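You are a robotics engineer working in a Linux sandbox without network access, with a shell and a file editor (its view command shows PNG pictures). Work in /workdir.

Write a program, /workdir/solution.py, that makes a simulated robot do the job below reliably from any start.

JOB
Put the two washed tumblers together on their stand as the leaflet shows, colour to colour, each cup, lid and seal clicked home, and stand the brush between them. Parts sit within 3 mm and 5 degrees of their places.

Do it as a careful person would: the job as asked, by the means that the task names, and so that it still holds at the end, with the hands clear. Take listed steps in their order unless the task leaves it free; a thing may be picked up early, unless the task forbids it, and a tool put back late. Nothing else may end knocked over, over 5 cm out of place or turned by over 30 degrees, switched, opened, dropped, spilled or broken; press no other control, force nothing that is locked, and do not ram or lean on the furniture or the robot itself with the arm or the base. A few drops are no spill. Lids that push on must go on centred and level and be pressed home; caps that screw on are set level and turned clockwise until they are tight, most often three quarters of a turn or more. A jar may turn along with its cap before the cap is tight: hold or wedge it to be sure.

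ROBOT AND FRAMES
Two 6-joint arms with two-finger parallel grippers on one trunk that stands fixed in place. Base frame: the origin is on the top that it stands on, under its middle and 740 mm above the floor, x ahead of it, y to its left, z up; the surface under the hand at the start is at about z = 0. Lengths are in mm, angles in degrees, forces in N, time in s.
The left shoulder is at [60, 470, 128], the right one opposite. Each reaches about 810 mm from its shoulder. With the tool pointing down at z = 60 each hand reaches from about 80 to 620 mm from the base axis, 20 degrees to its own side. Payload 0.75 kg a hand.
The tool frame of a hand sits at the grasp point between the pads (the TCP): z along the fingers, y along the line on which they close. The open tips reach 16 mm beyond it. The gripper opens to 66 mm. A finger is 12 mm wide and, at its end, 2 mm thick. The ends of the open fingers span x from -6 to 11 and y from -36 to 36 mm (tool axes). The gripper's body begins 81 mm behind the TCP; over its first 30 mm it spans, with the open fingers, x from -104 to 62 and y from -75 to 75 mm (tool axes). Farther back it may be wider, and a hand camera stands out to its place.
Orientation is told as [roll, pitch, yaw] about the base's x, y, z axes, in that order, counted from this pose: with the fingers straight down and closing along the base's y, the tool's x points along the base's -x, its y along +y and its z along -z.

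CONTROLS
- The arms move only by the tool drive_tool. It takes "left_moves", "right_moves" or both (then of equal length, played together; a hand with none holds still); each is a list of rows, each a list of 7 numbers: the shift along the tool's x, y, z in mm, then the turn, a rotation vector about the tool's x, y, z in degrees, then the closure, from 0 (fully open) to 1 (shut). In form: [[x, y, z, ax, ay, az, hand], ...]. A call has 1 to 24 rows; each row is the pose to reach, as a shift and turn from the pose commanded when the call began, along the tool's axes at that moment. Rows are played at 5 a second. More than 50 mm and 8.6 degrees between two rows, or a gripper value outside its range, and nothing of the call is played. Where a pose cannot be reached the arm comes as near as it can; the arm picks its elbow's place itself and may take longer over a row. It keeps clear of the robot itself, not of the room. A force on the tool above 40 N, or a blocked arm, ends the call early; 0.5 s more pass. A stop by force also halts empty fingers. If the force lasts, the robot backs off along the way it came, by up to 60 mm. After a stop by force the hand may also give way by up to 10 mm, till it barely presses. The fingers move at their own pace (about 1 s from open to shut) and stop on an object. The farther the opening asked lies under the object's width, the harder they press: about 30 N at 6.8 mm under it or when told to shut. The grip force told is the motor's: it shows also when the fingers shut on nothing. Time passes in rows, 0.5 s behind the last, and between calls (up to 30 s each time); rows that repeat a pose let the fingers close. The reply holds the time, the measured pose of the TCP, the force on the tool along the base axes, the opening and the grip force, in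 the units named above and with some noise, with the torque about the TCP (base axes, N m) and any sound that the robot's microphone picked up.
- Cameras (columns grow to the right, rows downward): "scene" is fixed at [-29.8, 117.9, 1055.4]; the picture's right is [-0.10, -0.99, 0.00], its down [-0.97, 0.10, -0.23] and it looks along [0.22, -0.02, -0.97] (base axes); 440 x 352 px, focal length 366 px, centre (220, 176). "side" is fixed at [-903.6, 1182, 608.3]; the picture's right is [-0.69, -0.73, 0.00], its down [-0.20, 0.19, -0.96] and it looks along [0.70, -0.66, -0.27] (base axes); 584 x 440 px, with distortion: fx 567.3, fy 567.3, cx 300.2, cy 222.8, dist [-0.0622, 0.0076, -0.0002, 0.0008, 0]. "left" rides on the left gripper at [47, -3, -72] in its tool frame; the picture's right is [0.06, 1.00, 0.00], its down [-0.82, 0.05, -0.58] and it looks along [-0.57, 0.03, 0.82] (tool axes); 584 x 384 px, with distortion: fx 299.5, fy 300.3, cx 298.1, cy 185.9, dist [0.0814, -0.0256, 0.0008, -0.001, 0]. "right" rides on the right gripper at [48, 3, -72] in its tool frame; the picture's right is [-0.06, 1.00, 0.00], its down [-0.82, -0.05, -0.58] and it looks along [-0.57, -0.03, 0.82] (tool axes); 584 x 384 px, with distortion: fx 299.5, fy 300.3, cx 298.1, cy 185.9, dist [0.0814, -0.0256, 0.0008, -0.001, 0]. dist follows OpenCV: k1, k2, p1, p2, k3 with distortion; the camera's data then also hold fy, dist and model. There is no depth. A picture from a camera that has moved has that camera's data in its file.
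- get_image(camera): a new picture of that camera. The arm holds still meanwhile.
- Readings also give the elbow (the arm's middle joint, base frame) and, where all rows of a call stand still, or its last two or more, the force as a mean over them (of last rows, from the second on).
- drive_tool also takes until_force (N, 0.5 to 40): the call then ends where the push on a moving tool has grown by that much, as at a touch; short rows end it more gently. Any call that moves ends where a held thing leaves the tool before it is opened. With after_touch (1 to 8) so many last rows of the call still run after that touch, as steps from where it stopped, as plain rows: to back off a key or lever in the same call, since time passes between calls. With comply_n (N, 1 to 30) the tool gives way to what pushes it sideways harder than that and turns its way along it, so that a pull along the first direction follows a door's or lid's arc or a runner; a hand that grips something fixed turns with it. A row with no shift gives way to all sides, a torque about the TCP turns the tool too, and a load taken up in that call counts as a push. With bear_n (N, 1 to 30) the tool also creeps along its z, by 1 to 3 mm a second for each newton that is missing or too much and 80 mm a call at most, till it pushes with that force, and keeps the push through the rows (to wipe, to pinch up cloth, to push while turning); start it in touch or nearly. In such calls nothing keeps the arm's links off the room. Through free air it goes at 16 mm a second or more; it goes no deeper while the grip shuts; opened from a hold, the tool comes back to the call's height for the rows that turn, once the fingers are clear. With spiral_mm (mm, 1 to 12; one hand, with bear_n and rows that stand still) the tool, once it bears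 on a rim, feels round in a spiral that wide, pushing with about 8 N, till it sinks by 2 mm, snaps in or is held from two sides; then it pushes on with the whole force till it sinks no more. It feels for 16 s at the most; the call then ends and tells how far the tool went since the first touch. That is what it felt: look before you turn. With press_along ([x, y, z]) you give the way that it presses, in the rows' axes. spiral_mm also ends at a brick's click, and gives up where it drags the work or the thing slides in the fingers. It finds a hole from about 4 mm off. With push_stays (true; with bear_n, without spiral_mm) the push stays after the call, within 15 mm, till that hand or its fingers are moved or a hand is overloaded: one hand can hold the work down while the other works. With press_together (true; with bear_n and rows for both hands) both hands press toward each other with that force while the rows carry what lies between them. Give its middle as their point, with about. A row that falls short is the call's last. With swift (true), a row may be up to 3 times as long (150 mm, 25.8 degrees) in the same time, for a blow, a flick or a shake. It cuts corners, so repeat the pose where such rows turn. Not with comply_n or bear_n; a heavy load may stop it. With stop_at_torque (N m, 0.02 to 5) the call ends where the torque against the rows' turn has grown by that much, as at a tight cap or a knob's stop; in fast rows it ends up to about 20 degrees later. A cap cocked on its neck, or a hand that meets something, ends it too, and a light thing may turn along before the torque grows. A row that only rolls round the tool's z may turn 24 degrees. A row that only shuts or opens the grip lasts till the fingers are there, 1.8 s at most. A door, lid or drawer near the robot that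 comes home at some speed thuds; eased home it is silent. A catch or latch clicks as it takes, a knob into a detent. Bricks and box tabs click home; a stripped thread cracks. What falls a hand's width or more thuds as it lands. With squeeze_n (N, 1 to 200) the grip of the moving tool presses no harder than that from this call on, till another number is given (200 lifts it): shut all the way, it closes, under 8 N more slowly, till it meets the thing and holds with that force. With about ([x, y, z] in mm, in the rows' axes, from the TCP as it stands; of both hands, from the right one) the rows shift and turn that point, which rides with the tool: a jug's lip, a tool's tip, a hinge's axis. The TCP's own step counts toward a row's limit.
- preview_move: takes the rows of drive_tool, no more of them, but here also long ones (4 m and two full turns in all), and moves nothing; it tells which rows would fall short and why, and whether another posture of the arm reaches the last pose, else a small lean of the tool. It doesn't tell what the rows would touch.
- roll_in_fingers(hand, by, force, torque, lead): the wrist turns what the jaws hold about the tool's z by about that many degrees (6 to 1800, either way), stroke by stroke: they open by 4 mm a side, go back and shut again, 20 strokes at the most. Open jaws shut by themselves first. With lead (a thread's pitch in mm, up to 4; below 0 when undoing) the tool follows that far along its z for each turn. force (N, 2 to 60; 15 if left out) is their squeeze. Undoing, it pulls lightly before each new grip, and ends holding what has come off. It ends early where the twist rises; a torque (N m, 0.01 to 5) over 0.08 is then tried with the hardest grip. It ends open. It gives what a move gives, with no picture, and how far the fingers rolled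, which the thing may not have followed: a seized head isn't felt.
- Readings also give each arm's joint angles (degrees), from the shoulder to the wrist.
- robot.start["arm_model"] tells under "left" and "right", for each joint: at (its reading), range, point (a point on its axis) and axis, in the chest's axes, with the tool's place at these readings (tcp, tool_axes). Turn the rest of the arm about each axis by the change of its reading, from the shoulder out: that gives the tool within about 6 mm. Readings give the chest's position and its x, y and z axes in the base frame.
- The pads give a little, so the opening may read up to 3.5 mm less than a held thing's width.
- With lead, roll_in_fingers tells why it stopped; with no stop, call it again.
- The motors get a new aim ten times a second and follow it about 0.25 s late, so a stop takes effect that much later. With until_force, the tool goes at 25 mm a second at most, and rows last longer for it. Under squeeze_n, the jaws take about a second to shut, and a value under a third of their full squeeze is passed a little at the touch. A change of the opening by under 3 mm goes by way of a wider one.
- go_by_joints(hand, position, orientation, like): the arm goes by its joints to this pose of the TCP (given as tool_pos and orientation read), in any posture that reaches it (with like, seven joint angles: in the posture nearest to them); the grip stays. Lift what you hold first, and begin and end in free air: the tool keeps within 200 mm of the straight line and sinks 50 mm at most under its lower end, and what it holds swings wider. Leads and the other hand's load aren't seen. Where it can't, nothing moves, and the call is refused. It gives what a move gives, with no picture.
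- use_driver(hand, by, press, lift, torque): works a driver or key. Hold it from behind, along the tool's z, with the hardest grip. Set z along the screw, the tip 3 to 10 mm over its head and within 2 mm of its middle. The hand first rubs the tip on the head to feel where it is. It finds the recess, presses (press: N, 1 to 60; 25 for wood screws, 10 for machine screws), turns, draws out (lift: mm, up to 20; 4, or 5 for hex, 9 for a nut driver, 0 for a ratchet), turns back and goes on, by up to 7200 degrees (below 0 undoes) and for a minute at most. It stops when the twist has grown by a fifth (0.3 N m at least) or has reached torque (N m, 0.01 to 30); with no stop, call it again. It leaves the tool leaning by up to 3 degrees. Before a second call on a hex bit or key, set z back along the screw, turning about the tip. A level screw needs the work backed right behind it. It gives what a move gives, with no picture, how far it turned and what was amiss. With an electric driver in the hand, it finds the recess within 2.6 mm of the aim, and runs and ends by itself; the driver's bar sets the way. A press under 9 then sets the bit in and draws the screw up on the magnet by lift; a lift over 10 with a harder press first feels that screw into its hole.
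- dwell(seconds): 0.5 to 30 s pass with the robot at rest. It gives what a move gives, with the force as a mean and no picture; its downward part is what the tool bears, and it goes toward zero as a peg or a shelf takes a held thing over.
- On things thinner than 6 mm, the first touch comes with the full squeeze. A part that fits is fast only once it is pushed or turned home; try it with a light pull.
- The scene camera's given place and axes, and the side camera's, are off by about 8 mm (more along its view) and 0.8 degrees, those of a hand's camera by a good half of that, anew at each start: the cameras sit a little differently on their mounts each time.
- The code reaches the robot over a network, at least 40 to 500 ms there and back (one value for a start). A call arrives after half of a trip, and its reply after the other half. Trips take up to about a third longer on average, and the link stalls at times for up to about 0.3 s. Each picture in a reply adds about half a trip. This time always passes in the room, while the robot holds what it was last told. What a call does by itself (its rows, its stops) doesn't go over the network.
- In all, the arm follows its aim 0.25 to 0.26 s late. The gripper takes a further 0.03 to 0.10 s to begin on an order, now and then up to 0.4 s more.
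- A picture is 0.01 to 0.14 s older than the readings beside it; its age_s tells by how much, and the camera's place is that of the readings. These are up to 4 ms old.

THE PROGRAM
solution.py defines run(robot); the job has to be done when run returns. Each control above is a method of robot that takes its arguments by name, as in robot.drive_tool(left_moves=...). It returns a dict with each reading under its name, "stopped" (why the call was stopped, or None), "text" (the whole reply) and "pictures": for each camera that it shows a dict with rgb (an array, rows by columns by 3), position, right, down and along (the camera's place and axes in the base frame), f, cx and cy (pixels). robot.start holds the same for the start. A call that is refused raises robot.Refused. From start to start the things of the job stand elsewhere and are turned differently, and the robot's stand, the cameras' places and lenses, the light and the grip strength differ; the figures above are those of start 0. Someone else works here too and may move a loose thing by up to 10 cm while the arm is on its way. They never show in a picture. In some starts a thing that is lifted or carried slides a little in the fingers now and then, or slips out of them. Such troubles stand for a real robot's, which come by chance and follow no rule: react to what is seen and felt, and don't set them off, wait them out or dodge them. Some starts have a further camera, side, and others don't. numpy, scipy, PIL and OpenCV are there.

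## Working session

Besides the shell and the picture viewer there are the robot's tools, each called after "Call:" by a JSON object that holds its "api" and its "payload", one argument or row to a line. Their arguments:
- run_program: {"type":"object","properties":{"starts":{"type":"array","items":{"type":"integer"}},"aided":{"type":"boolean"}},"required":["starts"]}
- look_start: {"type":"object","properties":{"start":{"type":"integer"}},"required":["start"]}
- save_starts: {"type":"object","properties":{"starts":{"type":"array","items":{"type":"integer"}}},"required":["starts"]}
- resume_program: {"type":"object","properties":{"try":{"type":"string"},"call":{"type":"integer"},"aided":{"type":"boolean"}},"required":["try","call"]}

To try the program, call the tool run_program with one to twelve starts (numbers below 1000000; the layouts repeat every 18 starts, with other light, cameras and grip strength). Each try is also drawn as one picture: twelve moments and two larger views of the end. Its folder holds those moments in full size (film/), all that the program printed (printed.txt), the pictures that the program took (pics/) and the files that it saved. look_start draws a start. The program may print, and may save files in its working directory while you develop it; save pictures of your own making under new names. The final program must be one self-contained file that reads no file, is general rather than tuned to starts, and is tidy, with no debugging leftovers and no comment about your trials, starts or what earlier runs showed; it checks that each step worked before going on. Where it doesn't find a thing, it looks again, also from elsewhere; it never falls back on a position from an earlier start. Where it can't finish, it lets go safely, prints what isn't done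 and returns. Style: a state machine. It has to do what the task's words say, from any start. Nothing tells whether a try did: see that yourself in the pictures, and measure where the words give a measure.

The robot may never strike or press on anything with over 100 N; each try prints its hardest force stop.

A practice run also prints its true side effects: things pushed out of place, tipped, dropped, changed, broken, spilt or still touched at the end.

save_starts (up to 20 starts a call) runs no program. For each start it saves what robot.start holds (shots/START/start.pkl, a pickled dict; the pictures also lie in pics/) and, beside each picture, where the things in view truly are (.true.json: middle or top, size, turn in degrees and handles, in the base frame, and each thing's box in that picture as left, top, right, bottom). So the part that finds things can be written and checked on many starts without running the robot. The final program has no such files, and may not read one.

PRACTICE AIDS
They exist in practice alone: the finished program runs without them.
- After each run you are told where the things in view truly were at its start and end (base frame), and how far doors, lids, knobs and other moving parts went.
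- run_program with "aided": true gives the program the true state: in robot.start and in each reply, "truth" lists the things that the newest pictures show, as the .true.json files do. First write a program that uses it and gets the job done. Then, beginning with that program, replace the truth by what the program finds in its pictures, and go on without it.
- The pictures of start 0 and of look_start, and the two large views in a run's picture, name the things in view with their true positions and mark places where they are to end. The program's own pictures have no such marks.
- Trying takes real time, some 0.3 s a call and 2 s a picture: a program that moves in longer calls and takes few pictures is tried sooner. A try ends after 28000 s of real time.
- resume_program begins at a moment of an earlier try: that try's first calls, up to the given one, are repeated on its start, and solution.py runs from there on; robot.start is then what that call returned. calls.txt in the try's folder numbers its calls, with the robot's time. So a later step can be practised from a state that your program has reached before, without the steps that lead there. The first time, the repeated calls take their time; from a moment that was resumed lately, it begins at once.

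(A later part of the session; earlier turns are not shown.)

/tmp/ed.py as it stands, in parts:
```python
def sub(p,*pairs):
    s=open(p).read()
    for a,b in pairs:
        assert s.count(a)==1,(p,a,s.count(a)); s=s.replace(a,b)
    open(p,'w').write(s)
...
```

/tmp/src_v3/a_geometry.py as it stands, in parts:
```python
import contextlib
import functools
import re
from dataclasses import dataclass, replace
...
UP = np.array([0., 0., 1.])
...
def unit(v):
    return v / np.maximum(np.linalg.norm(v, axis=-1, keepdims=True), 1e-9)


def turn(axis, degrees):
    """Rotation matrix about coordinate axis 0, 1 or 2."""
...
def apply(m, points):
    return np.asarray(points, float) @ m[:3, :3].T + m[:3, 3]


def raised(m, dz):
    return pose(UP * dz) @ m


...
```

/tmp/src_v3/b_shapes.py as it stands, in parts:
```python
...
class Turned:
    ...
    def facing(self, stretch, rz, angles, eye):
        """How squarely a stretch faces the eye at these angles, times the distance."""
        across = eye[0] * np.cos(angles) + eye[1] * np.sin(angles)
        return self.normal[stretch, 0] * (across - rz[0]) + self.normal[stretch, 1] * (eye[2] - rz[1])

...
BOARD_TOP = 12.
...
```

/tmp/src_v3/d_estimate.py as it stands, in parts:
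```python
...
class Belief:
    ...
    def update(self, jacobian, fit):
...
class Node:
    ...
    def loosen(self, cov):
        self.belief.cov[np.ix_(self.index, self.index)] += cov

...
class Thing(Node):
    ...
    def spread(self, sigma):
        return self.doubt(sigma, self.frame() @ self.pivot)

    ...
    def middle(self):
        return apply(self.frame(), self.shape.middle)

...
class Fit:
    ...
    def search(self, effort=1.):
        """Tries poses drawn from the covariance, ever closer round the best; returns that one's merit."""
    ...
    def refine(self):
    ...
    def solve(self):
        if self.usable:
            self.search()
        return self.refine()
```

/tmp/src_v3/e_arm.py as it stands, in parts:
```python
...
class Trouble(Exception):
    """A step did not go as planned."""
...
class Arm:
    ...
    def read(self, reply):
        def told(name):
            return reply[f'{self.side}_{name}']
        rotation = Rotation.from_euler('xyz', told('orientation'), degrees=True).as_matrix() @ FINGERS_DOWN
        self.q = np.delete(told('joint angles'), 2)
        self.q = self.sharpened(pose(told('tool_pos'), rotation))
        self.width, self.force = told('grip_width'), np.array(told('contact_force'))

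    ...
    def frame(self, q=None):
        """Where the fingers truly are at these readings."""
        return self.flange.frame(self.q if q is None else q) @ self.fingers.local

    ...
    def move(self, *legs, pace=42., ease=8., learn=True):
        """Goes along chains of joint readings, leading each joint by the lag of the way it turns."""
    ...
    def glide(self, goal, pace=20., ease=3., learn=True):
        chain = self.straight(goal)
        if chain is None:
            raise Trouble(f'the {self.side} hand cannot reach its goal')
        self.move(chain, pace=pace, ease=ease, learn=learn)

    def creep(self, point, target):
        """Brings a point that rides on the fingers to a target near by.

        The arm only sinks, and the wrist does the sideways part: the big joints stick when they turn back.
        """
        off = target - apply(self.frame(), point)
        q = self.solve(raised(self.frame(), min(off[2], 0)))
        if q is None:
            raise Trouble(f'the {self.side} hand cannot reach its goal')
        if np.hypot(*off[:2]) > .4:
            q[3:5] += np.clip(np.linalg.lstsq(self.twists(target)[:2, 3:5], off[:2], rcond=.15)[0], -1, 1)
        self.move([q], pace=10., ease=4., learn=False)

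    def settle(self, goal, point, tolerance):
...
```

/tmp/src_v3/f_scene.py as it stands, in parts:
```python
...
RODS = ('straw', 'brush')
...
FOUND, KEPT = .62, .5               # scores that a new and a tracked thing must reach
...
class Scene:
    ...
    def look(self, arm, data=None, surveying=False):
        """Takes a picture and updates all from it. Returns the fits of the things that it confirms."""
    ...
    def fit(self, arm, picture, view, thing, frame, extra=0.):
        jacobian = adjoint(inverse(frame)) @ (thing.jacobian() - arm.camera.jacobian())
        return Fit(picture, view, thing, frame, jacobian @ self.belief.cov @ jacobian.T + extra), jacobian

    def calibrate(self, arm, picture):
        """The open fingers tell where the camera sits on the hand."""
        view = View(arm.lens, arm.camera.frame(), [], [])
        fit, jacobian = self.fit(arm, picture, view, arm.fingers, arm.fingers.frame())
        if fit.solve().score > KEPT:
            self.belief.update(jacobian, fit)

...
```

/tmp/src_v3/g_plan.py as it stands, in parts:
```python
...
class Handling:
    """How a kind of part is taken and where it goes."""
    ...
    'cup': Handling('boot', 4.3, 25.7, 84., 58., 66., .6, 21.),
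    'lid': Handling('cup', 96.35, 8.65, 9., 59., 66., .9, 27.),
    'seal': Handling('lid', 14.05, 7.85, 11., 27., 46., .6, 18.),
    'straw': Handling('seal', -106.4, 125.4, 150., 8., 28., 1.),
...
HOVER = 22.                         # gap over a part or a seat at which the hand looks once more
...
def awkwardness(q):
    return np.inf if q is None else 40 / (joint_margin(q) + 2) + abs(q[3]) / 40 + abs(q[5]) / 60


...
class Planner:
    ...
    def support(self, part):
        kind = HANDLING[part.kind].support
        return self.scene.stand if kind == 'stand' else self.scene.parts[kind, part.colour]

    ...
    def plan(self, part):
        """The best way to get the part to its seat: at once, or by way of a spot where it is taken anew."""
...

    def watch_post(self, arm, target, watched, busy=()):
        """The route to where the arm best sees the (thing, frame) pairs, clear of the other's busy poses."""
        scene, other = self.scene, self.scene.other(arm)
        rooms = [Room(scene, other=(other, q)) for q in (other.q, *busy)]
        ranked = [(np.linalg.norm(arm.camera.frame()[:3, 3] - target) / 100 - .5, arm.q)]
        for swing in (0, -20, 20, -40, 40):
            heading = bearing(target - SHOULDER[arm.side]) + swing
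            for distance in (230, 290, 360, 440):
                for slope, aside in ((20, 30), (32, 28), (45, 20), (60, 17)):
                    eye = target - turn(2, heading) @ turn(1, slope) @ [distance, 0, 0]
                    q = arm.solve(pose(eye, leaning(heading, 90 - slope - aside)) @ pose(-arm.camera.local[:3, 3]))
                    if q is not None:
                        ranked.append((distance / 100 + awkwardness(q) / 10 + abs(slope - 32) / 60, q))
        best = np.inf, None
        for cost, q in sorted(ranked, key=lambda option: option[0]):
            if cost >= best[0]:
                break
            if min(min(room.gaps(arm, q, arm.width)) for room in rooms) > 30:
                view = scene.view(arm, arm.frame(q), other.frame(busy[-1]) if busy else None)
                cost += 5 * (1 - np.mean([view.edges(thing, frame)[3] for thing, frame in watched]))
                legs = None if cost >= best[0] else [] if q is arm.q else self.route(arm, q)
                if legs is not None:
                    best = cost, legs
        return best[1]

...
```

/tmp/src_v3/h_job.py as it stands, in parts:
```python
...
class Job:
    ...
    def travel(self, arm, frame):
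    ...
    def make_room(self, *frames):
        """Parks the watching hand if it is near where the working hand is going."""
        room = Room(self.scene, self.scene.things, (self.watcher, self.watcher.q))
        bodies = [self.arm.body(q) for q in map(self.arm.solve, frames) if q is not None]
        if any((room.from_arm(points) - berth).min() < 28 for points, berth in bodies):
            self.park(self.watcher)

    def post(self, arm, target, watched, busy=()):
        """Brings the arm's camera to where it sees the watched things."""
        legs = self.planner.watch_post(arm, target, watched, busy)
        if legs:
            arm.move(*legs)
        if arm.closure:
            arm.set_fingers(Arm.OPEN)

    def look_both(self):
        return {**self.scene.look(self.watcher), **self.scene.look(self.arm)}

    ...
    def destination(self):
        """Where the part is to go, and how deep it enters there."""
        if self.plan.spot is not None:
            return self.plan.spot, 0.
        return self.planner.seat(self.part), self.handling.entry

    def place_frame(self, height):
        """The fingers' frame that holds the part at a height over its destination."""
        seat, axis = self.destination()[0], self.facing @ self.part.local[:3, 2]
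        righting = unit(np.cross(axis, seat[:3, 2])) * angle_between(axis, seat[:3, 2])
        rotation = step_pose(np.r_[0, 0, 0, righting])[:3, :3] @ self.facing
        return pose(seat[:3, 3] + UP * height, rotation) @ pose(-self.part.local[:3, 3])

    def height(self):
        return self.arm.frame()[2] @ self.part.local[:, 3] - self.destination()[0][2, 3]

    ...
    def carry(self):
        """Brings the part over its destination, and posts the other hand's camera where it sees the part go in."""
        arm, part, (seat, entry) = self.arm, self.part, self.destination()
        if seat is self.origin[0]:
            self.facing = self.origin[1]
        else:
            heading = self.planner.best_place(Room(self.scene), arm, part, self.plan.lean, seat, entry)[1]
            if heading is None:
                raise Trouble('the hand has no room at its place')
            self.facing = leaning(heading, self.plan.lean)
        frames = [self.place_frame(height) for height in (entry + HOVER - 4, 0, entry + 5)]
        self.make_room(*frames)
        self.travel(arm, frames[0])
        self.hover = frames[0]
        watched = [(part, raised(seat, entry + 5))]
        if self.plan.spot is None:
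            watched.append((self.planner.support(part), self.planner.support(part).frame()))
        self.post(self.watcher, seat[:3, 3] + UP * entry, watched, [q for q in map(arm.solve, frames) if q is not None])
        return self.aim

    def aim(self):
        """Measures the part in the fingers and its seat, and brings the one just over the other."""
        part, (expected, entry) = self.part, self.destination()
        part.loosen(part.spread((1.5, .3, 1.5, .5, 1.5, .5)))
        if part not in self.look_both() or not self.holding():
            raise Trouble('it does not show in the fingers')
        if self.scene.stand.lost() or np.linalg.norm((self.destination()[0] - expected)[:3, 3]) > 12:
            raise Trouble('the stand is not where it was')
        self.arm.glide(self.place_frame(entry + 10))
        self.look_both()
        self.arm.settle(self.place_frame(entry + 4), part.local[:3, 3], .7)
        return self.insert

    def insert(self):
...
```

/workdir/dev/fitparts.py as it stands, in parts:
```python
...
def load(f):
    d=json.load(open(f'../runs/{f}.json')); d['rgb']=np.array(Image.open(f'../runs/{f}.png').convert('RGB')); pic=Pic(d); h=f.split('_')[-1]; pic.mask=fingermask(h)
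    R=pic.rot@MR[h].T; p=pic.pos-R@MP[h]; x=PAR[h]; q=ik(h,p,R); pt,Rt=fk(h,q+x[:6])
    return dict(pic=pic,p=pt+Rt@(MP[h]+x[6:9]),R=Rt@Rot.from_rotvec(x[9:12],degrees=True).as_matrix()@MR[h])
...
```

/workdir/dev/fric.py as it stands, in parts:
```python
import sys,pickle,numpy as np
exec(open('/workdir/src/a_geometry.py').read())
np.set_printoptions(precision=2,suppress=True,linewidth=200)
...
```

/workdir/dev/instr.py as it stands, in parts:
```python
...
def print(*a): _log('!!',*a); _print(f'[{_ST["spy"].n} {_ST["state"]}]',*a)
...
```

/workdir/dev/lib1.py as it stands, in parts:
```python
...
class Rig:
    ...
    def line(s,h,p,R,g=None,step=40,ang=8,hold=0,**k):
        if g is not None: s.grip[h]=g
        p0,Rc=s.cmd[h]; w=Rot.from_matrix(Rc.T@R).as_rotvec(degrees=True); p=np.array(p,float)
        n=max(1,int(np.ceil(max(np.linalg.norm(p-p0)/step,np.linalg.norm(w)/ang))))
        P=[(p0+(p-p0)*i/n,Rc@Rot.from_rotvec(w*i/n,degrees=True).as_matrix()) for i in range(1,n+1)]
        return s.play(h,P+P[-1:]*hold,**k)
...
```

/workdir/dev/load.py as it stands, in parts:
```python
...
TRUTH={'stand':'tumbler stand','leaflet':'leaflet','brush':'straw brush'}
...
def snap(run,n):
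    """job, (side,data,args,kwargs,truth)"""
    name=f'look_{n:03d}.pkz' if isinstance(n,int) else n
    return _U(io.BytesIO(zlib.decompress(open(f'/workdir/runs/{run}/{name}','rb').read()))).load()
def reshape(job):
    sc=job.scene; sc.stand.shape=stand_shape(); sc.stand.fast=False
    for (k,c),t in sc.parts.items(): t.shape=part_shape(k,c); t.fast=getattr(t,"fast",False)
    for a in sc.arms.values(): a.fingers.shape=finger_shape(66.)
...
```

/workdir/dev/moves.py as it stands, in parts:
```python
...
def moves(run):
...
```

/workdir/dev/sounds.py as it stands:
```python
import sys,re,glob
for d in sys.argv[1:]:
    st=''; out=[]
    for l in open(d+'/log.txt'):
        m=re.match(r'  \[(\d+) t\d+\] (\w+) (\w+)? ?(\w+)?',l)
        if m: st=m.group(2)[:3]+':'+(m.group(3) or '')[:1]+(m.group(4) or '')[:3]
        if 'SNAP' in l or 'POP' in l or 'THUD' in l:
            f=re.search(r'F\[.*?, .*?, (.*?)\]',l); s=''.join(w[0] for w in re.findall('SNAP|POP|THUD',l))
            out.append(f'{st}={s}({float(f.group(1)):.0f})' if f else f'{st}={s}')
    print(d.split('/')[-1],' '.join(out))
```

View /tmp/m.png

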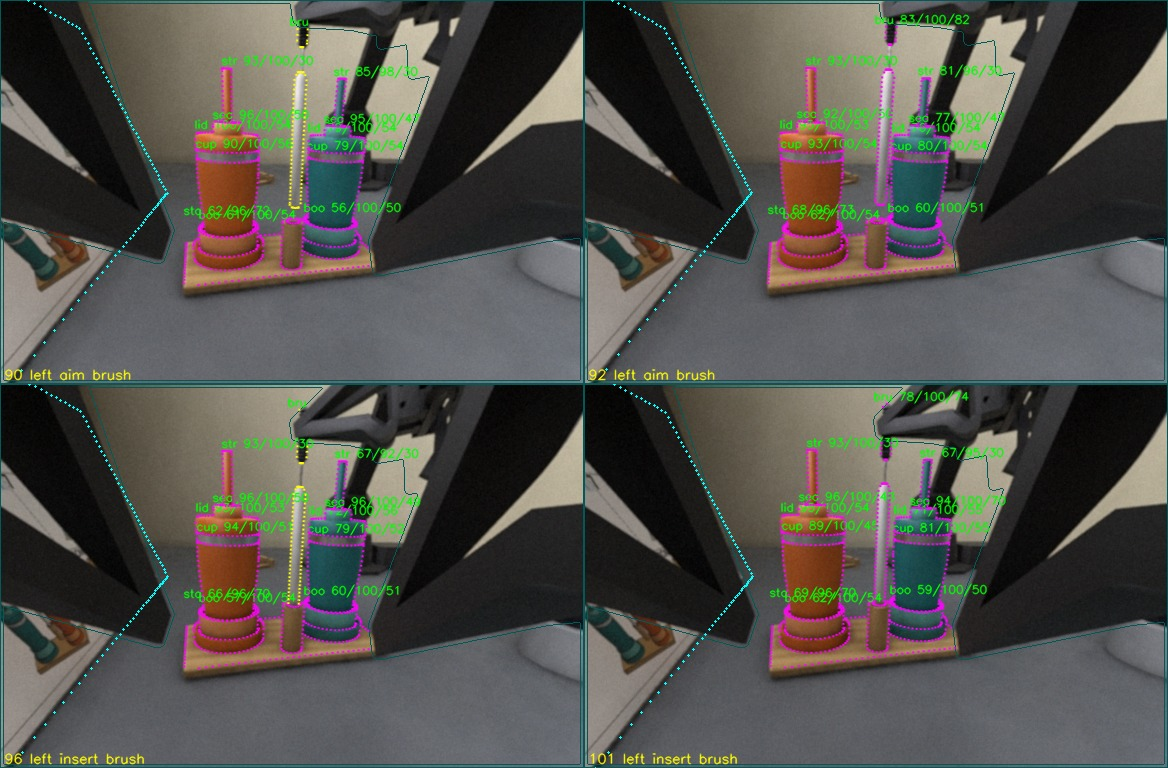

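```bash
cd /workdir && OMP_NUM_THREADS=1 python3 dev/replay.py 022_start12:90:brush 022_start12:96:brush && cat src/c_picture.py && sed -n 1,196p src/b_shapes.py | grep -n "brush" 
```

```text
90 left brush step [-7.32 -0.55 -0.37 -0.21  2.61 -0.01] sd [6.34 3.34 2.38 1.15 2.14 1.15] e/p/s 0.35 0.99 0.82 scale 1.16
90 left brush step [-7.35 -0.92 -0.34 -0.38  2.65 -0.01] sd [23.3   8.98  4.65  3.21  8.28  3.21] e/p/s 0.34 0.99 0.82 scale 1.16
96 left brush step [-9.5   0.08  0.88  0.04  3.46 -0.02] sd [4.23 1.8  0.74 0.72 1.53 1.29] e/p/s 0.33 0.90 0.82 scale 1.14
96 left brush step [-8.06 -7.83  1.12 -2.77  3.31 -0.01] sd [22.82  8.53  4.07  3.09  8.14  3.27] e/p/s 0.39 0.95 0.84 scale 1.14


# ---------------------------------------------------------------- pictures

def camera_pose(data):
    u, _, vt = np.linalg.svd(np.c_[data['right'], data['down'], data['along']])
    return pose(data['position'], u @ vt)


class Lens:
    def __init__(self, data):
        self.size = np.array(data['rgb'].shape[1::-1])
        self.focal = np.array([data['f'], data.get('fy', data['f'])])
        self.centre = np.array([data['cx'], data['cy']])
        self.dist = np.array(data.get('dist', np.zeros(5)), float)

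    def project(self, points):
        xy = points[..., :2] / np.maximum(points[..., 2:], 1)
        x, y = xy[..., 0], xy[..., 1]
        k1, k2, p1, p2, k3 = self.dist
        r2 = np.minimum(x * x + y * y, 2.5)
        skew = np.stack([2 * p1 * x * y + p2 * (r2 + 2 * x * x), 2 * p2 * x * y + p1 * (r2 + 2 * y * y)], -1)
        bent = xy * (1 + r2 * (k1 + r2 * (k2 + r2 * k3)))[..., None] + skew * (r2 < 2.5)[..., None]
        return bent * self.focal + self.centre

    def rays(self, pixels):
        flat = cv2.undistortPoints(((pixels - self.centre) / self.focal).reshape(-1, 1, 2), np.eye(3), self.dist)
        return np.c_[flat[:, 0], np.ones(len(flat))]

    def cover(self, mask, points, grow):
        """Fills the outline of camera-frame points into the mask, grown by some pixels."""
        points = points[points[:, 2] > 8]
        if len(points) > 2:
            hull = cv2.convexHull(np.clip(self.project(points), -5000, 5000).round().astype(np.int32))
            cv2.fillConvexPoly(mask, hull, 1)
            cv2.polylines(mask, [hull], True, 1, 2 * grow)

    def lookup(self, maps, layers, pixels):
        """Values of stacked maps at the pixels; the maps' border stands for all that lies outside."""
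        at = np.clip(pixels + .5, 0, self.size - 1).astype(int)
        return maps[layers, at[..., 1], at[..., 0]]


class Picture:
    """A picture's paint masks and edges."""
    DIRECTIONS = 8

    def __init__(self, data):
        self.lens = Lens(data)
        smooth = cv2.GaussianBlur(data['rgb'].astype(np.float32), (0, 0), .7) + 4
        chroma = -np.diff(np.log(smooth), axis=2)
        light = smooth.mean(2)
        usable = (light > 25) & (light < 235)
        grey = np.zeros(2)
        for spread in (.4, .15, .08):
            plain = usable & (np.linalg.norm(chroma - grey, axis=2) < spread)
            grey = np.median(chroma[plain], axis=0) if plain.any() else grey
        red, yellow = np.moveaxis(chroma - grey, 2, 0)
        self.light = light
        standing_out = light / cv2.blur(light, (41, 41))
        neutral = (.35 - np.hypot(red, yellow)) / .1
        paints = np.array([(-red - .1) / .12, np.minimum((red - .17) / .12, (yellow - .04) / .1),
                           np.minimum((red + yellow - .2) / .2, (.55 - red) / .1), neutral,
                           np.minimum((standing_out - 1.05) / .15, neutral),
                           np.minimum((.97 - standing_out) / .12, neutral)])
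        self.paints = self.framed(np.clip(paints, 0, 1))
        r, g, b = np.moveaxis(np.sqrt(smooth * np.exp([-grey[0], 0, grey[1]])) * 20, 2, 0)
        self.opponent = np.dstack([(r + g + b) / 3, 1.5 * (r - g), 1.5 * (g - b)]).astype(np.float32)
        dx, dy = (cv2.Sobel(self.opponent, cv2.CV_32F, *order, scale=1 / 8) for order in ((1, 0), (0, 1)))
        total = (dx * dx + dy * dy).sum(2) + 1e-6
        self.grain = max(float(np.sqrt(np.median(total))), .8)
        strength = np.clip((np.sqrt(total) / self.grain - 2) / 6, 0, 1)
        layers = []
        for a in np.arange(self.DIRECTIONS) * np.pi / self.DIRECTIONS:
            share = ((dx * np.float32(np.cos(a)) + dy * np.float32(np.sin(a))) ** 2).sum(2) / total
            layers.append(strength * np.clip(share * 5 - 3.7, 0, 1))
        self.edges = [self.framed(np.array([cv2.GaussianBlur(layer, (0, 0), blur) for layer in layers]))
                      for blur in (1., 3.)]

    @staticmethod
    def framed(maps):
        maps[:, [0, -1]] = maps[:, :, [0, -1]] = 0
        return maps

    def nearest_edges(self, pixels, normals, reach):
        """For each pixel the offset along its normal to the likeliest edge, and whether there is one."""
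        offsets = np.arange(-reach - 1, reach + 1.01, .5)
        line = pixels[:, None] + normals[:, None] * offsets[:, None]
        values = 0
        for aside in (-1, 0, 1):
            at = (line + aside * (normals[:, None, ::-1] * [1, -1])).astype(np.float32)
            values = values + cv2.remap(self.opponent, at, None, cv2.INTER_LINEAR, borderMode=cv2.BORDER_REPLICATE) / 3
        slope = np.linalg.norm(values[:, 2:] - values[:, :-2], axis=2) / self.grain
        before, here, after = slope[:, :-2], slope[:, 1:-1], slope[:, 2:]
        offsets = offsets[2:-2]
        merit = ((here >= after) & (here > before) & (here > 2.5)) * np.minimum(here, 15)
        merit = merit * np.exp(-1.4 * (offsets / reach) ** 2)
        best = np.arange(len(pixels)), merit.argmax(1)
        fine = .25 * (before[best] - after[best]) / np.minimum(before[best] - 2 * here[best] + after[best], -1e-6)
        return offsets[best[1]] + fine, merit[best] > 0
132:    'brush': ([(0, 0), (3.5, 0), (5, 2), (5, 112), (2.2, 116), (0, 116)], '..n...', ()),
136:         'straw': (90,), 'brush': (90,)}        # the tilts at which a thing can rest on the table
145:    if kind == 'brush':
```

View /tmp/m.png

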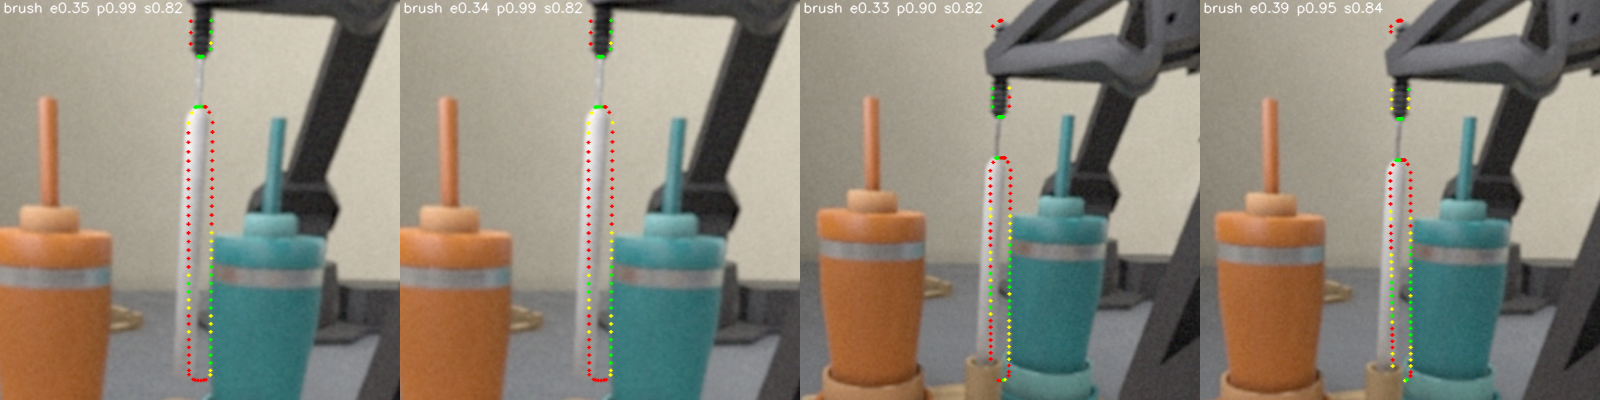

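```bash
cd /workdir
awk '/approach teal cup/{f=1} /release teal cup/{f=0} f' runs/022_start16/log.txt | sed -E 's/(sta|tboo|oboo|ocup|tlid|olid|osea|tsea|ostr|tstr|bru):[0-9]+\[[^]]*\] ?//g' | cut -c1-170 | grep -v "^      #.*t0 *$" | head -60; cat dev/ed.py; sed -n 120,196p src/b_shapes.py
```

```text
  [76 t123] approach teal cup left lean 10 cost 3 spot None
    look 25 left 0.6s tcup:MISS[54,58,0] 
!! approach (teal cup): it is not where it was
  [78 t128] recover teal cup 
  [78 t128] withdraw teal cup 
  [78 t128] choose teal cup 
  [78 t128] search teal cup 
    look 26 left 0.5s tcup:91[-7,0,-1] 
  [80 t131] choose teal cup 
  [80 t131] prepare teal cup 
  [80 t131] approach teal cup left lean 10 cost 3 spot None
    look 27 left 0.3s tcup:91[-7,0,-1] 
  [82 t135] grasp teal cup 
  [85 t140] lift teal cup pad off [ 0.85  0.76 -0.67]
      #86 t142 l z130.9 F[-0.3, -0.8, -3.2] w57.4 true [271, 135, 84] t1  
  [86 t142] carry teal cup 
      #87 t145 l z169.6 F[1.3, -2.7, 1.1] w0.0 true [207, 115, 28] t87 stopped in row 10 (left hand): the held thing left the tool; the commanded pose is now the measured
!! carry (teal cup): stopped in row 10 (left hand): the held thing left the tool; the commanded pose is now the measured one
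  [87 t145] recover teal cup 
  [87 t145] withdraw teal cup 
  [89 t148] choose teal cup 
  [89 t148] search teal cup 
    look 28 left 0.5s tcup:86[-6,0,0] 
  [91 t150] choose teal cup 
  [91 t150] prepare teal cup 
  [91 t150] approach teal cup left lean -70 cost 9 spot None
    look 29 left 0.2s tcup:87[-6,0,0] 
  [93 t155] grasp teal cup 
      #94 t157 l z82.3 F[-0.2, 0.4, 1.5] w66.1 true [207, 115, 28] t87  
      #95 t159 l z38.9 F[-0.2, -1.3, 1.3] w66.1 true [207, 115, 28] t87  
      #96 t161 l z37.7 F[0.2, 1.0, 2.6] w57.4 true [208, 116, 28] t87  
  [96 t161] lift teal cup pad off [-0.09  0.27 -0.43]
      #97 t163 l z71.2 F[0.6, -0.9, -3.0] w57.4 true [207, 116, 61] t87  
  [97 t163] carry teal cup 
  [101 t176] aim teal cup 
    look 30 right 0.2s tcup:86[-7,0,0] 
    look 31 left 0.3s tcup:59[-7,0,0] 
      #104 t178 l z136.1 F[1.2, 0.1, -0.3] w57.4 true [325, -43, 103] t0 rel [1, 1, 34]  
    look 32 right 0.2s tcup:80[-6,-1,0] 
    look 33 left 0.3s tcup:64[-6,0,0] 
      #107 t181 l z130.0 F[-0.4, -0.3, -0.3] w57.4 true [325, -43, 97] t0 rel [1, 1, 28]  
  [107 t181] insert teal cup est [-0.33 -0.24 28.37] axis [ 0.04 -0.03] true [1, 1, 28]
      #108 t182 l z123.3 F[-0.1, 0.7, -1.3] w57.4 true [325, -43, 91] t0 rel [1, 1, 22]  
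      #109 t184 l z119.0 F[-0.9, -0.5, 0.3] w57.4 true [325, -43, 87] t0 rel [0, 0, 18]  
      #110 t185 l z108.4 F[-0.3, 0.8, -0.4] w57.4 true [325, -44, 76] t0 rel [0, -1, 7]  
      #111 t186 l z103.3 F[0.6, 0.0, -0.1] w57.4 true [325, -44, 71] t0 rel [0, -1, 2]  
      #112 t187 l z101.5 F[0.0, 2.0, 2.5] w57.4 true [325, -44, 70] t0 rel [0, -1, 1]  
      #113 t188 l z101.2 F[-2.1, 2.8, 4.9] w57.4 true [325, -44, 70] t0 rel [0, 0, 1]  
      #114 t189 l z100.2 F[-1.0, 1.9, 8.3] w57.4 true [325, -44, 69] t1 rel [0, 0, 0]  SNAP
  [179 t295] approach teal cup left lean 10 cost 3 spot None
    look 50 left 0.2s tcup:86[-6,0,-1] 
  [181 t296] grasp teal cup 
  [188 t308] tighten teal cup pad off [-0.55  0.79 -2.14]
      #189 t309 l z113.0 F[-0.9, 1.6, 1.7] w57.4 true [324, -43, 69] t0  SNAP
  [192 t314] choose teal cup true [0, 0, 0] home True doubted []
  [192 t314] prepare orange lid 
  [193 t318] approach orange lid right lean 10 cost 3 spot None
    look 51 right 0.2s 
  [195 t323] grasp orange lid 
  [198 t328] lift orange lid pad off [-0.09  0.04 -0.32]
def sub(p,*pairs):
    s=open(p).read()
    for a,b in pairs:
        assert s.count(a)==1,(p,a,s.count(a)); s=s.replace(a,b)
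    open(p,'w').write(s)
def between(p,a,b,new):
    s=open(p).read(); i=s.index(a); j=s.index(b,i) if b else len(s); open(p,'w').write(s[:i]+new+s[j:])
RING_AT = {'teal': (-56.5, -5.8, BOARD_TOP), 'orange': (56.5, -5.8, BOARD_TOP)}
TUBE_AT = (0, 31.65, BOARD_TOP)
OUTLINES = {
    'ring': ([(30.55, 0), (35.4, 0), (35.4, 12.4), (32.45, 12.4), (30.55, 10.5)], '.ccc.', (0, 1)),
    'boot': ([(0, 0), (27.9, 0), (29.4, 2.4), (29.5, 30), (27.05, 30), (25.7, 4.3), (0, 4.3)], '..c.cc.', (3, 4)),
    'cup': ([(0, 0), (22.4, 0), (24.6, 2.3), (24.6, 25), (26, 45), (28.1, 65), (29, 80), (28.9, 96.5),
             (28.9, 105), (26.7, 105), (20, 4), (0, 4)], '..ccccc.....', (7,)),
    'lid': ([(9.1, 0), (24, 0), (25, 1.9), (25, 8.65), (29.4, 8.65), (29.4, 19.55), (27.95, 21.9),
             (10.7, 21.9), (9.1, 20.4)], '....c.c..', (8,)),
    'seal': ([(4.85, 0), (7.4, 0), (8.4, 1.7), (8.4, 7.85), (13.4, 7.85), (13.4, 16.7), (12, 19), (7.05, 19),
              (4.85, 15.8)], '....c.c..', (7,)),
    'straw': ([(0, 0), (4, 0), (4, 170), (0, 170)], '.c..', ()),
    'brush': ([(0, 0), (3.5, 0), (5, 2), (5, 112), (2.2, 116), (0, 116)], '..n...', ()),
    'bristles': ([(0, 134.5), (1, 134.5), (4, 137), (4, 172), (1, 174), (0, 174)], '..n...', ()),
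}
RESTS = {'stand': (0,), 'boot': (0, 90, 180), 'cup': (0, 87, 180), 'lid': (0, 180), 'seal': (0, 51, 90, 180),
         'straw': (90,), 'brush': (90,)}        # the tilts at which a thing can rest on the table


def turned(kind, colour='', at=(0, 0, 0)):
    outline, paints, marked = OUTLINES[kind]
    return Turned(outline, paints.replace('c', colour[:1]), marked, at)


def part_shape(kind, colour):
    if kind == 'brush':
        return Shape(turned(kind), turned('bristles'), ends=[('d', 134.5, -1), ('d', 174, 1)])
    return Shape(turned(kind, colour), ends=[(colour[0], 0, -1), (colour[0], 170, 1)] if kind == 'straw' else ())


def stand_shape():
    corners = [(x, y, BOARD_TOP - .5) for x, y in ((-100, -48), (100, -48), (100, 48), (-100, 48))]
    wood = [(x, y, BOARD_TOP + .3) for x in (-88, -57, -20, 20, 57, 88) for y in (-43, -6, 40)]
    board = Flat(list(zip(corners, np.roll(corners, 1, 0))), 'w', [p for p in wood if p[1] != -6 or abs(p[0]) == 57], 90)
    tube = Turned([(6.2, 0), (10.2, 0), (10.2, 45.8), (6.2, 45.8)], '.w..', (3,), TUBE_AT)
    return Shape(board, tube, *(turned('ring', colour, RING_AT[colour]) for colour in COLOURS))


def finger_shape(width):
    """The edges of the two fingers that their own camera sees."""
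    lines = np.array([[(-15.9, 3.9, -23), (-1.65, -.1, 15.8)], [(-1.65, -.1, 15.8), (8.4, -.07, 15.8)],
                      [(8.4, 1.3, 15.8), (16, 19, -23)]]) + [0, width / 2, 0]
    return Shape(Flat(np.vstack([lines, lines * [1, -1, 1]])))


def slab(near, far):
    """Corners of a block between two cross-sections, each (x from, x to, y from, y to, z)."""
    return np.array([(x, y, s[4]) for s in (near, far) for x in s[:2] for y in s[2:4]], float)


def hand_blocks(width):
    """The hand as blocks in the tool frame: four for the fingers, then carriage, rail, camera, bracket, wrist."""
    half = width / 2
    finger = [slab((-1.7, 8.4, 0, 1.5, 15.8), (-16, 16, 3.9, 19, -23)) + [0, half, 0],
              slab((-16, 16, 3.9, 19, -23), (-27, 25, 6, 24, -46)) + [0, half, 0]]
    return finger + [f * [1, -1, 1] for f in finger] + [
        slab((-28, 33, -half - 26, half + 26, -44), (-28, 33, -half - 32, half + 32, -72)),
        slab((-27, 27, -75, 75, -72), (-27, 27, -75, 75, -102)),
        slab((27, 62, -16, 16, -66), (27, 62, -16, 16, -100)),
        slab((-104, -27, -24, 24, -81), (-104, -27, -24, 24, -128)),
        slab((-35, 35, -42, 42, -102), (-35, 35, -42, 42, -230))]


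@functools.lru_cache
def hand_points(width):
    """Points over the hand's surface, and the berth that each should keep from things."""
    points = []
    for block in hand_blocks(width):
        corners = block.reshape(2, 2, 2, 3)
        spacing = 30 if block[0, 2] < -100 else 16
        shares = [np.linspace(0, 1, int(np.abs(np.diff(corners, axis=i)).max() / spacing) + 2) for i in range(3)]
        blend = np.einsum('ia,jb,kc,abcx->ijkx', *(np.c_[1 - s, s] for s in shares), corners)
        outer = np.ones(blend.shape[:3], bool)
        outer[1:-1, 1:-1, 1:-1] = False
        points.append(blend[outer])
    points = np.vstack(points)
    return points, np.interp(points[:, 2], [-45, 8], [8, 0])
```

```bash
cd /workdir && cat > dev/regress.py <<'EOF'
"""replay looks with the present src; usage: regress.py OUT FILTER RUN..."""
exec(open('/workdir/dev/load.py').read())
out,flt,*runs=sys.argv[1:]; res={}
for run in runs:
    for f in sorted(glob.glob(f'/workdir/runs/{run}/look_*.pkz')):
        n=int(f[-7:-4]); job,(side,data,a,k,truth)=snap(run,n)
        if flt=='rod' and not (job.arm.held and job.part.kind in RODS): continue
        if flt.isdigit() and n%int(flt): continue
        reshape(job); sc=job.scene; fits=sc.look(sc.arms[side],data,*a,**k)
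        err={t.name:t.middle()-truth[TRUTH[t.name]]['centre'] for t in fits if TRUTH[t.name] in truth and t.kind!='stand'}
        res[run,n]={t.name:(round(fits[t].score,2),err.get(t.name)) for t in fits}
pickle.dump(res,open(out,'wb'))
EOF
cat > dev/regcmp.py <<'EOF'
import pickle,sys,numpy as np,collections
A,B=(pickle.load(open(f,'rb')) for f in sys.argv[1:3])
tot=collections.defaultdict(lambda:np.zeros(4))
for k in A:
    if k not in B: continue
    for name in set(A[k])|set(B[k]):
        a,b=A[k].get(name,(0,None)),B[k].get(name,(0,None)); tot[name.split()[-1]]+=[a[0]>0,b[0]>0,a[0],b[0]]
        if a[1] is not None and b[1] is not None and np.abs(a[1]-b[1]).max()>1.5 or (a[0]>0)!=(b[0]>0) and name.split()[-1] in sys.argv[3:]:
            print(k,name,a[0],None if a[1] is None else a[1].round(0),'->',b[0],None if b[1] is None else b[1].round(0))
for k,v in tot.items(): print(k,int(v[0]),int(v[1]),'%.2f %.2f'%(v[2]/max(v[0],1),v[3]/max(v[1],1)))
EOF
export OMP_NUM_THREADS=1; R=$(cd runs; ls -d 022_*); time ( python3 dev/regress.py /tmp/rodA.pkl rod $R & python3 dev/regress.py /tmp/allA.pkl 4 $R; wait )
```

```text
real	1m18.658s
user	2m9.412s
sys	0m1.395s
```

```bash
cd /workdir && python3 - <<'EOF'
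exec(open('dev/ed.py').read())
sub('src/d_estimate.py',
("""        if self.usable:
            self.search()
        return self.refine()""",
"""        \"\"\"The fit from the best of a search; or from the guess itself, if a strong edge near by misled the search.\"\"\"
        direct = copy.copy(self)
        if self.usable:
            self.search()
        return self if self.refine().score > .7 else max(self, direct.refine(), key=lambda fit: fit.score)"""))
sub('src/a_geometry.py',("import contextlib\n","import contextlib\nimport copy\n"))
sub('src/f_scene.py',
("""        if fit.solve().score > KEPT:
            self.belief""","""        fit = fit.solve()
        if fit.score > KEPT:
            self.belief"""),
("""        fit.solve()
        if fit.score < .7""","""        fit = fit.solve()
        if fit.score < .7"""))
EOF
export OMP_NUM_THREADS=1; R=$(cd runs; ls -d 022_*); ( python3 dev/regress.py /tmp/rodB.pkl rod $R & python3 dev/regress.py /tmp/allB.pkl 4 $R; wait ); python3 dev/regcmp.py /tmp/rodA.pkl /tmp/rodB.pkl brush straw | tail -32;  python3 dev/regcmp.py /tmp/allA.pkl /tmp/allB.pkl | tail -20
sed -i 's|strength = np.clip((np.sqrt(total) / self.grain - 2) / 6, 0, 1)|strength = np.sqrt(np.clip((np.sqrt(total) / self.grain - 2) / 6, 0, 1))|' src/c_picture.py
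( python3 dev/regress.py /tmp/rodC.pkl rod $R & python3 dev/regress.py /tmp/allC.pkl 4 $R; wait ); echo SQRT; python3 dev/regcmp.py /tmp/rodB.pkl /tmp/rodC.pkl brush straw | tail -32;  python3 dev/regcmp.py /tmp/allB.pkl /tmp/allC.pkl | tail -20
```

```text
('022_start12', 90) brush 0 None -> 0.82 [ 3. -0. -0.]
('022_start12', 96) brush 0 None -> 0.85 [ 3. -1.  0.]
('022_start14', 88) brush 0 None -> 0.55 [4. 4. 0.]
lid 233 233 0.93 0.93
boot 177 177 0.76 0.76
straw 225 225 0.89 0.89
seal 218 218 0.91 0.91
brush 104 107 0.88 0.87
stand 94 94 0.72 0.72
cup 206 206 0.87 0.87
lid 287 287 0.89 0.89
seal 210 210 0.88 0.88
cup 313 313 0.85 0.85
straw 137 137 0.91 0.91
boot 281 281 0.81 0.81
stand 177 177 0.77 0.77
brush 92 94 0.87 0.87
SQRT
('022_start7', 96) brush 0 None -> 0.56 [1. 1. 0.]
('022_start7', 96) teal straw 0 None -> 0.51 [ 1. -0. -0.]
straw 225 226 0.89 0.89
cup 206 206 0.87 0.87
boot 177 177 0.76 0.76
stand 94 94 0.72 0.72
lid 233 232 0.93 0.93
brush 107 108 0.87 0.87
seal 218 218 0.91 0.91
('022_start12', 32) orange cup 0.54 [ 5. -2. -0.] -> 0.81 [ 2. -2.  0.]
('022_start17', 32) orange cup 0.86 [-5.  1. -0.] -> 0.89 [-4.  0. -1.]
lid 287 287 0.89 0.89
cup 313 314 0.85 0.85
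seal 210 210 0.88 0.88
straw 137 137 0.91 0.91
boot 281 281 0.81 0.81
stand 177 176 0.77 0.77
brush 94 95 0.87 0.87
```

```bash
cd /workdir && cat > /tmp/own.py <<'EOF'
exec(open('/workdir/dev/load.py').read())
for run in sorted(glob.glob('/workdir/runs/022_*')):
    run=os.path.basename(run); out=[]
    for f in sorted(glob.glob(f'/workdir/runs/{run}/look_*.pkz'))[60:]:
        n=int(f[-7:-4]); job,(side,data,a,k,truth)=snap(run,n)
        if not (job.arm.held and job.part.kind in RODS and side==job.arm.side): continue
        reshape(job); sc=job.scene; p=job.part; before=p.local[:3,3].copy(); fits=sc.look(sc.arms[side],data,*a,**k)
        if p in fits: out.append(f'{n}{p.kind[0]} L{job.plan.lean} s{fits[p].shown:.2f} sc{fits[p].score:.2f} d{np.linalg.norm(p.local[:3,3]-before):.1f}')
    print(run,' | '.join(out))
EOF
OMP_NUM_THREADS=1 python3 /tmp/own.py
```

```text
022_start10 
022_start11 70s L70 s0.20 sc0.94 d0.5 | 78s L70 s0.21 sc1.00 d0.9 | 80s L70 s0.21 sc0.94 d0.1 | 86b L55 s0.21 sc0.64 d0.6 | 88b L55 s0.22 sc0.63 d0.1
022_start12 75s L70 s0.20 sc0.92 d0.6 | 77s L70 s0.20 sc0.77 d0.1
022_start13 
022_start14 70s L70 s0.22 sc0.96 d0.7 | 72s L70 s0.22 sc0.98 d0.1 | 78s L70 s0.23 sc0.95 d1.5 | 80s L70 s0.23 sc0.97 d0.1 | 86b L55 s0.23 sc0.57 d1.5 | 88b L55 s0.23 sc0.55 d0.4
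022_start16 75s L70 s0.21 sc0.70 d0.4 | 77s L70 s0.21 sc0.69 d0.0 | 83s L55 s0.28 sc0.78 d5.9 | 85s L55 s0.28 sc0.74 d0.3 | 91b L55 s0.21 sc0.67 d0.4 | 93b L55 s0.21 sc0.67 d0.3
022_start17 
022_start2 
022_start6 71s L70 s0.21 sc0.98 d1.4 | 73s L70 s0.21 sc0.92 d0.1 | 79s L70 s0.21 sc0.67 d1.7 | 81s L70 s0.21 sc0.59 d0.6
022_start7 78s L70 s0.21 sc0.73 d1.4 | 80s L70 s0.21 sc0.75 d0.1 | 86s L-90 s0.79 sc0.83 d1.5 | 88s L-90 s0.79 sc0.90 d0.8 | 96b L55 s0.21 sc0.56 d1.7
022_start8 
022_start9 72s L70 s0.21 sc0.98 d1.1 | 74s L70 s0.21 sc0.98 d0.1 | 82s L70 s0.20 sc0.98 d0.5
```

```bash
cd /workdir && cat > /tmp/a.py <<'EOF'
exec(open('/workdir/dev/load.py').read())
import collections
heard=collections.Counter(); P=collections.defaultdict(list)
for run in sorted(glob.glob('/workdir/runs/022_*')):
    L=pickle.load(open(run+'/log.pkl','rb')); last={}; rows=collections.defaultdict(list)
    for n,k,kw,r in L:
        heard[str(r.get('heard'))]+=1
        if 'truth' in r:
            T={t['name']:t for t in r['truth']}; last.update(T)
            if 'tumbler stand' in T:
                s=T['tumbler stand']
                for name in ('teal silicone boot','orange silicone boot','straw brush'):
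                    if name in T and abs(T[name]['centre'][2]-(99 if 'brush' in name else 27))<.6:
                        rows[name].append((turn(2,-s['yaw'])@(np.array(T[name]['centre'])-s['centre']))[:2])
    print(run[-7:],*[(np.mean(v[:6],0).round(1),np.mean(v[-30:],0).round(1)) for k,v in rows.items()])
    for k,v in rows.items(): P[k].append(np.r_[np.mean(v[:6],0),np.mean(v[-30:],0)])
for k,v in P.items(): print(k,np.mean(v,0),np.std(v,0))
print(heard)
EOF
OMP_NUM_THREADS=1 python3 /tmp/a.py | sed 's/array//g'
```

```text
start10 (([-56.1,  -7.5]), ([-55.5,  -6.6])) (([56.8, -6.9]), ([56.1, -6.1])) (([-0.1, 32.2]), ([-0.1, 32.2]))
start11 (([-55. ,  -6.1]), ([-56.4,  -6.6])) (([56.9, -5.8]), ([55.1, -5.6])) (([-0.4, 30.9]), ([-0.8, 30.8]))
start12 (([-55.5,  -5.4]), ([-55.4,  -6.1])) (([56.8, -6. ]), ([56.8, -5. ])) (([ 0.5, 31.2]), ([ 0.6, 31.7]))
start13 (([-56.7,  -4.9]), ([-56.3,  -5.9])) (([55. , -4.7]), ([55.5, -5.3])) (([-0.9, 32. ]), ([ 0.4, 31.6]))
start14 (([-56.7,  -6.1]), ([-55.7,  -5.7])) (([54.9, -6.4]), ([56.1, -6. ])) (([-0.6, 30.2]), ([-0.5, 30.1]))
start16 (([-56.6,  -5.5]), ([-55.4,  -6.3])) (([56.9, -6.7]), ([56.9, -6.7])) (([-0. , 31.3]), ([-0.2, 30.9]))
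start17 (([-56. ,  -5.6]), ([-55.9,  -5. ])) (([56.3, -7.2]), ([56.3, -7. ])) (([ 0.9, 32.1]), ([ 0.3, 32. ]))
_start2 (([-57. ,  -5.1]), ([-56.1,  -5.2])) (([55.2, -5.8]), ([55.7, -5.8])) (([-0.9, 32.4]), ([-0.4, 32.3]))
_start6 (([-56.6,  -6.9]), ([-55.6,  -6.8])) (([55.1, -5.3]), ([55.2, -6.3])) (([ 0.5, 30.4]), ([ 0.4, 30.3]))
_start7 (([-55.8,  -4.9]), ([-55.8,  -5.9])) (([56.2, -4.7]), ([54.3, -5.2])) (([ 1.3, 31.8]), ([ 1.4, 31.4]))
_start8 (([-56.3,  -5.2]), ([-57.4,  -6.1])) (([55.2, -5.7]), ([54.7, -5.7])) (([-1.8, 30.5]), ([-1.8, 30.5]))
_start9 (([-55.1,  -5.9]), ([-56. ,  -5.6])) (([56.3, -5.6]), ([55.3, -5.5])) (([-0. , 31.6]), ([ 0.4, 31.7]))
teal silicone boot [-56.11  -5.77 -55.95  -5.99] [0.64 0.75 0.54 0.55]
orange silicone boot [55.96 -5.91 55.67 -5.86] [0.78 0.76 0.76 0.59]
straw brush [-0.13 31.38 -0.04 31.29] [0.82 0.69 0.76 0.72]
Counter({'None': 5074, 'snap': 79, 'snap, pop': 20, 'pop': 7})
```

```bash
cd /workdir && grep -n "BOARD_TOP =" src/*.py && python3 - <<'EOF'
exec(open('dev/ed.py').read())
sub('src/b_shapes.py',("(-56.5, -5.8, BOARD_TOP), 'orange': (56.5, -5.8, BOARD_TOP)","(-56, -5.9, BOARD_TOP), 'orange': (56, -5.9, BOARD_TOP)"),("(0, 31.65, BOARD_TOP)","(0, 31.4, BOARD_TOP)"))
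sub('src/g_plan.py',
("'lid': Handling('cup', 96.35, 8.65, 9., 59.","'lid': Handling('cup', 96.35, 8.65, 12., 59."),
("'seal': Handling('lid', 14.05, 7.85, 11., 27.","'seal': Handling('lid', 14.05, 7.85, 11.5, 27."),
("""    def watch_post(self, arm, target, watched, busy=()):
        \"\"\"The route to where the arm best sees the (thing, frame) pairs, clear of the other's busy poses.\"\"\"
""","""    def watch_post(self, arm, target, watched, busy, across):
        \"\"\"The route to where the arm best sees the (thing, frame) pairs, clear of the other's busy poses.

        A picture tells little of depth, so the sight is to run across the direction in which the place is unsure.
        \"\"\"
        def sight_cost(eye):
            return np.linalg.norm(eye - target) / 100 + 4 * (unit((eye - target)[:2]) @ unit(across[:2])) ** 2

"""),
("ranked = [(np.linalg.norm(arm.camera.frame()[:3, 3] - target) / 100 - .5, arm.q)]","ranked = [(sight_cost(arm.camera.frame()[:3, 3]) - .5, arm.q)]"),
("for swing in (0, -20, 20, -40, 40):","for swing in (0, -20, 20, -40, 40, -60, 60):"),
("ranked.append((distance / 100 + awkwardness(q) / 10","ranked.append((sight_cost(eye) + awkwardness(q) / 10"))
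sub('src/e_arm.py',
("""        The arm only sinks, and the wrist does the sideways part: the big joints stick when they turn back.
        \"\"\"
        off = target - apply(self.frame(), point)
        q = self.solve(raised(self.frame(), min(off[2], 0)))
        if q is None:
            raise Trouble(f'the {self.side} hand cannot reach its goal')
        if np.hypot(*off[:2]) > .4:
            q[3:5] += np.clip(np.linalg.lstsq(self.twists(target)[:2, 3:5], off[:2], rcond=.15)[0], -1, 1)
        self.move([q], pace=10., ease=4., learn=False)
""","""        The big joints stick when they turn back. So the arm only sinks, by the elbow alone where the shoulder
        would have to rise for it, and the wrist does the sideways part.
        \"\"\"
        off, twists = target - apply(self.frame(), point), self.twists(target)
        sinking = np.array([0, 0, min(off[2], 0), 0, 0, 0])
        step = np.linalg.solve(twists, sinking)
        if step[1] < 0:
            step = np.r_[0, 0, np.linalg.solve(twists[2:, 2:], sinking[2:])]
        aside = off[:2] - twists[:2] @ step
        if np.hypot(*aside) > .4:
            step[3:5] += np.clip(np.linalg.lstsq(twists[:2, 3:5], aside, rcond=.15)[0], -1, 1)
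        self.move([self.q + step], pace=10., ease=4., learn=False)
"""))
sub('src/h_job.py',
("""    def post(self, arm, target, watched, busy=()):
        \"\"\"Brings the arm's camera to where it sees the watched things.\"\"\"
        legs = self.planner.watch_post(arm, target, watched, busy)""",
"""    def post(self, arm, target, watched, busy=(), across=UP):
        \"\"\"Brings the arm's camera to where it sees the watched things.\"\"\"
        legs = self.planner.watch_post(arm, target, watched, busy, across)"""),
("""    def height(self):
""","""    def way_down(self):
        \"\"\"The fingers' frames over the destination, in it and at its mouth.\"\"\"
        entry = self.destination()[1]
        return [self.place_frame(height) for height in (entry + HOVER - 4, 0, entry + 5)]

    def watch(self, across):
        \"\"\"Posts the other hand's camera where it sees the part go in.\"\"\"
        seat, entry = self.destination()
        watched = [(self.part, raised(seat, entry + 5))]
        if self.plan.spot is None:
            watched.append((self.planner.support(self.part), self.planner.support(self.part).frame()))
        busy = [q for q in map(self.arm.solve, self.way_down()) if q is not None]
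        self.post(self.watcher, seat[:3, 3] + UP * entry, watched, busy, across)

    def height(self):
"""),
("""        \"\"\"Brings the part over its destination, and posts the other hand's camera where it sees the part go in.\"\"\"
""","""        \"\"\"Brings the part over its destination. A rod may swing between the pads, so it is watched along their line.\"\"\"
"""),
("""        frames = [self.place_frame(height) for height in (entry + HOVER - 4, 0, entry + 5)]
        self.make_room(*frames)
        self.travel(arm, frames[0])
        self.hover = frames[0]
        watched = [(part, raised(seat, entry + 5))]
        if self.plan.spot is None:
            watched.append((self.planner.support(part), self.planner.support(part).frame()))
        self.post(self.watcher, seat[:3, 3] + UP * entry, watched, [q for q in map(arm.solve, frames) if q is not None])
        return self.aim
""","""        frames = self.way_down()
        self.make_room(*frames)
        self.travel(arm, frames[0])
        self.hover = frames[0]
        self.watch(np.cross(self.facing[:, 1], UP) if part.kind in RODS else UP)
        return self.aim
"""),
("part.loosen(part.spread((1.5, .3, 1.5, .5, 1.5, .5)))","part.loosen(part.spread((1.5, .3, 1.5, .5, 2.5, .5)))"),
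("""        self.arm.glide(self.place_frame(entry + 10))
        self.look_both()
""","""        self.arm.glide(self.place_frame(entry + 10))
        if part.kind in RODS:
            self.watch(expected[:3, 3] - self.watcher.camera.frame()[:3, 3])
        self.look_both()
"""))
EOF
export OMP_NUM_THREADS=1; R=$(cd runs; ls -d 022_*); python3 dev/regress.py /tmp/allD.pkl 4 $R & (dev/build.sh dev; timeout 500 python3 dev/mock.py 7 10 2>&1 | tail -12); wait; python3 dev/regcmp.py /tmp/allC.pkl /tmp/allD.pkl | tail -12
```

```text
src/b_shapes.py:119:BOARD_TOP = 12.
2035 solution.py
/workdir/src/e_arm.py:20: UserWarning: Gimbal lock detected. Setting third angle to zero since it is not possible to uniquely determine all angles.
  reply = getattr(self.robot, control)(**arguments)
All parts are in their places.
7 tbo:R0(4) obo:L35(15) tcu:R10(3) ocu:L35(13) tli:R10(3) [R0] oli:R10(4) [R0] tse:L20(5) ose:R-10(6) tst:R70(8) ost:R-90(10) br:R55(6) | sim 466s calls 254 pics 94 cpu 17
All parts are in their places.
10 tbo:R-10(3) obo:R0(2) tcu:R20(4) ocu:L28(6) tli:R20(5) [R0] oli:R10(3) [R0] tse:L35(10) ose:R0(3) tst:R70(8) ost:R90(9) br:R55(6) | sim 449s calls 252 pics 94 cpu 17
('022_start17', 52) teal cup 0.57 [-4. -1. -0.] -> 0.78 [-4.  1. -0.]
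cup 314 313 0.85 0.85
lid 287 287 0.89 0.89
seal 210 209 0.88 0.88
stand 176 177 0.77 0.77
boot 281 282 0.81 0.81
straw 137 139 0.91 0.90
brush 95 95 0.87 0.87
```

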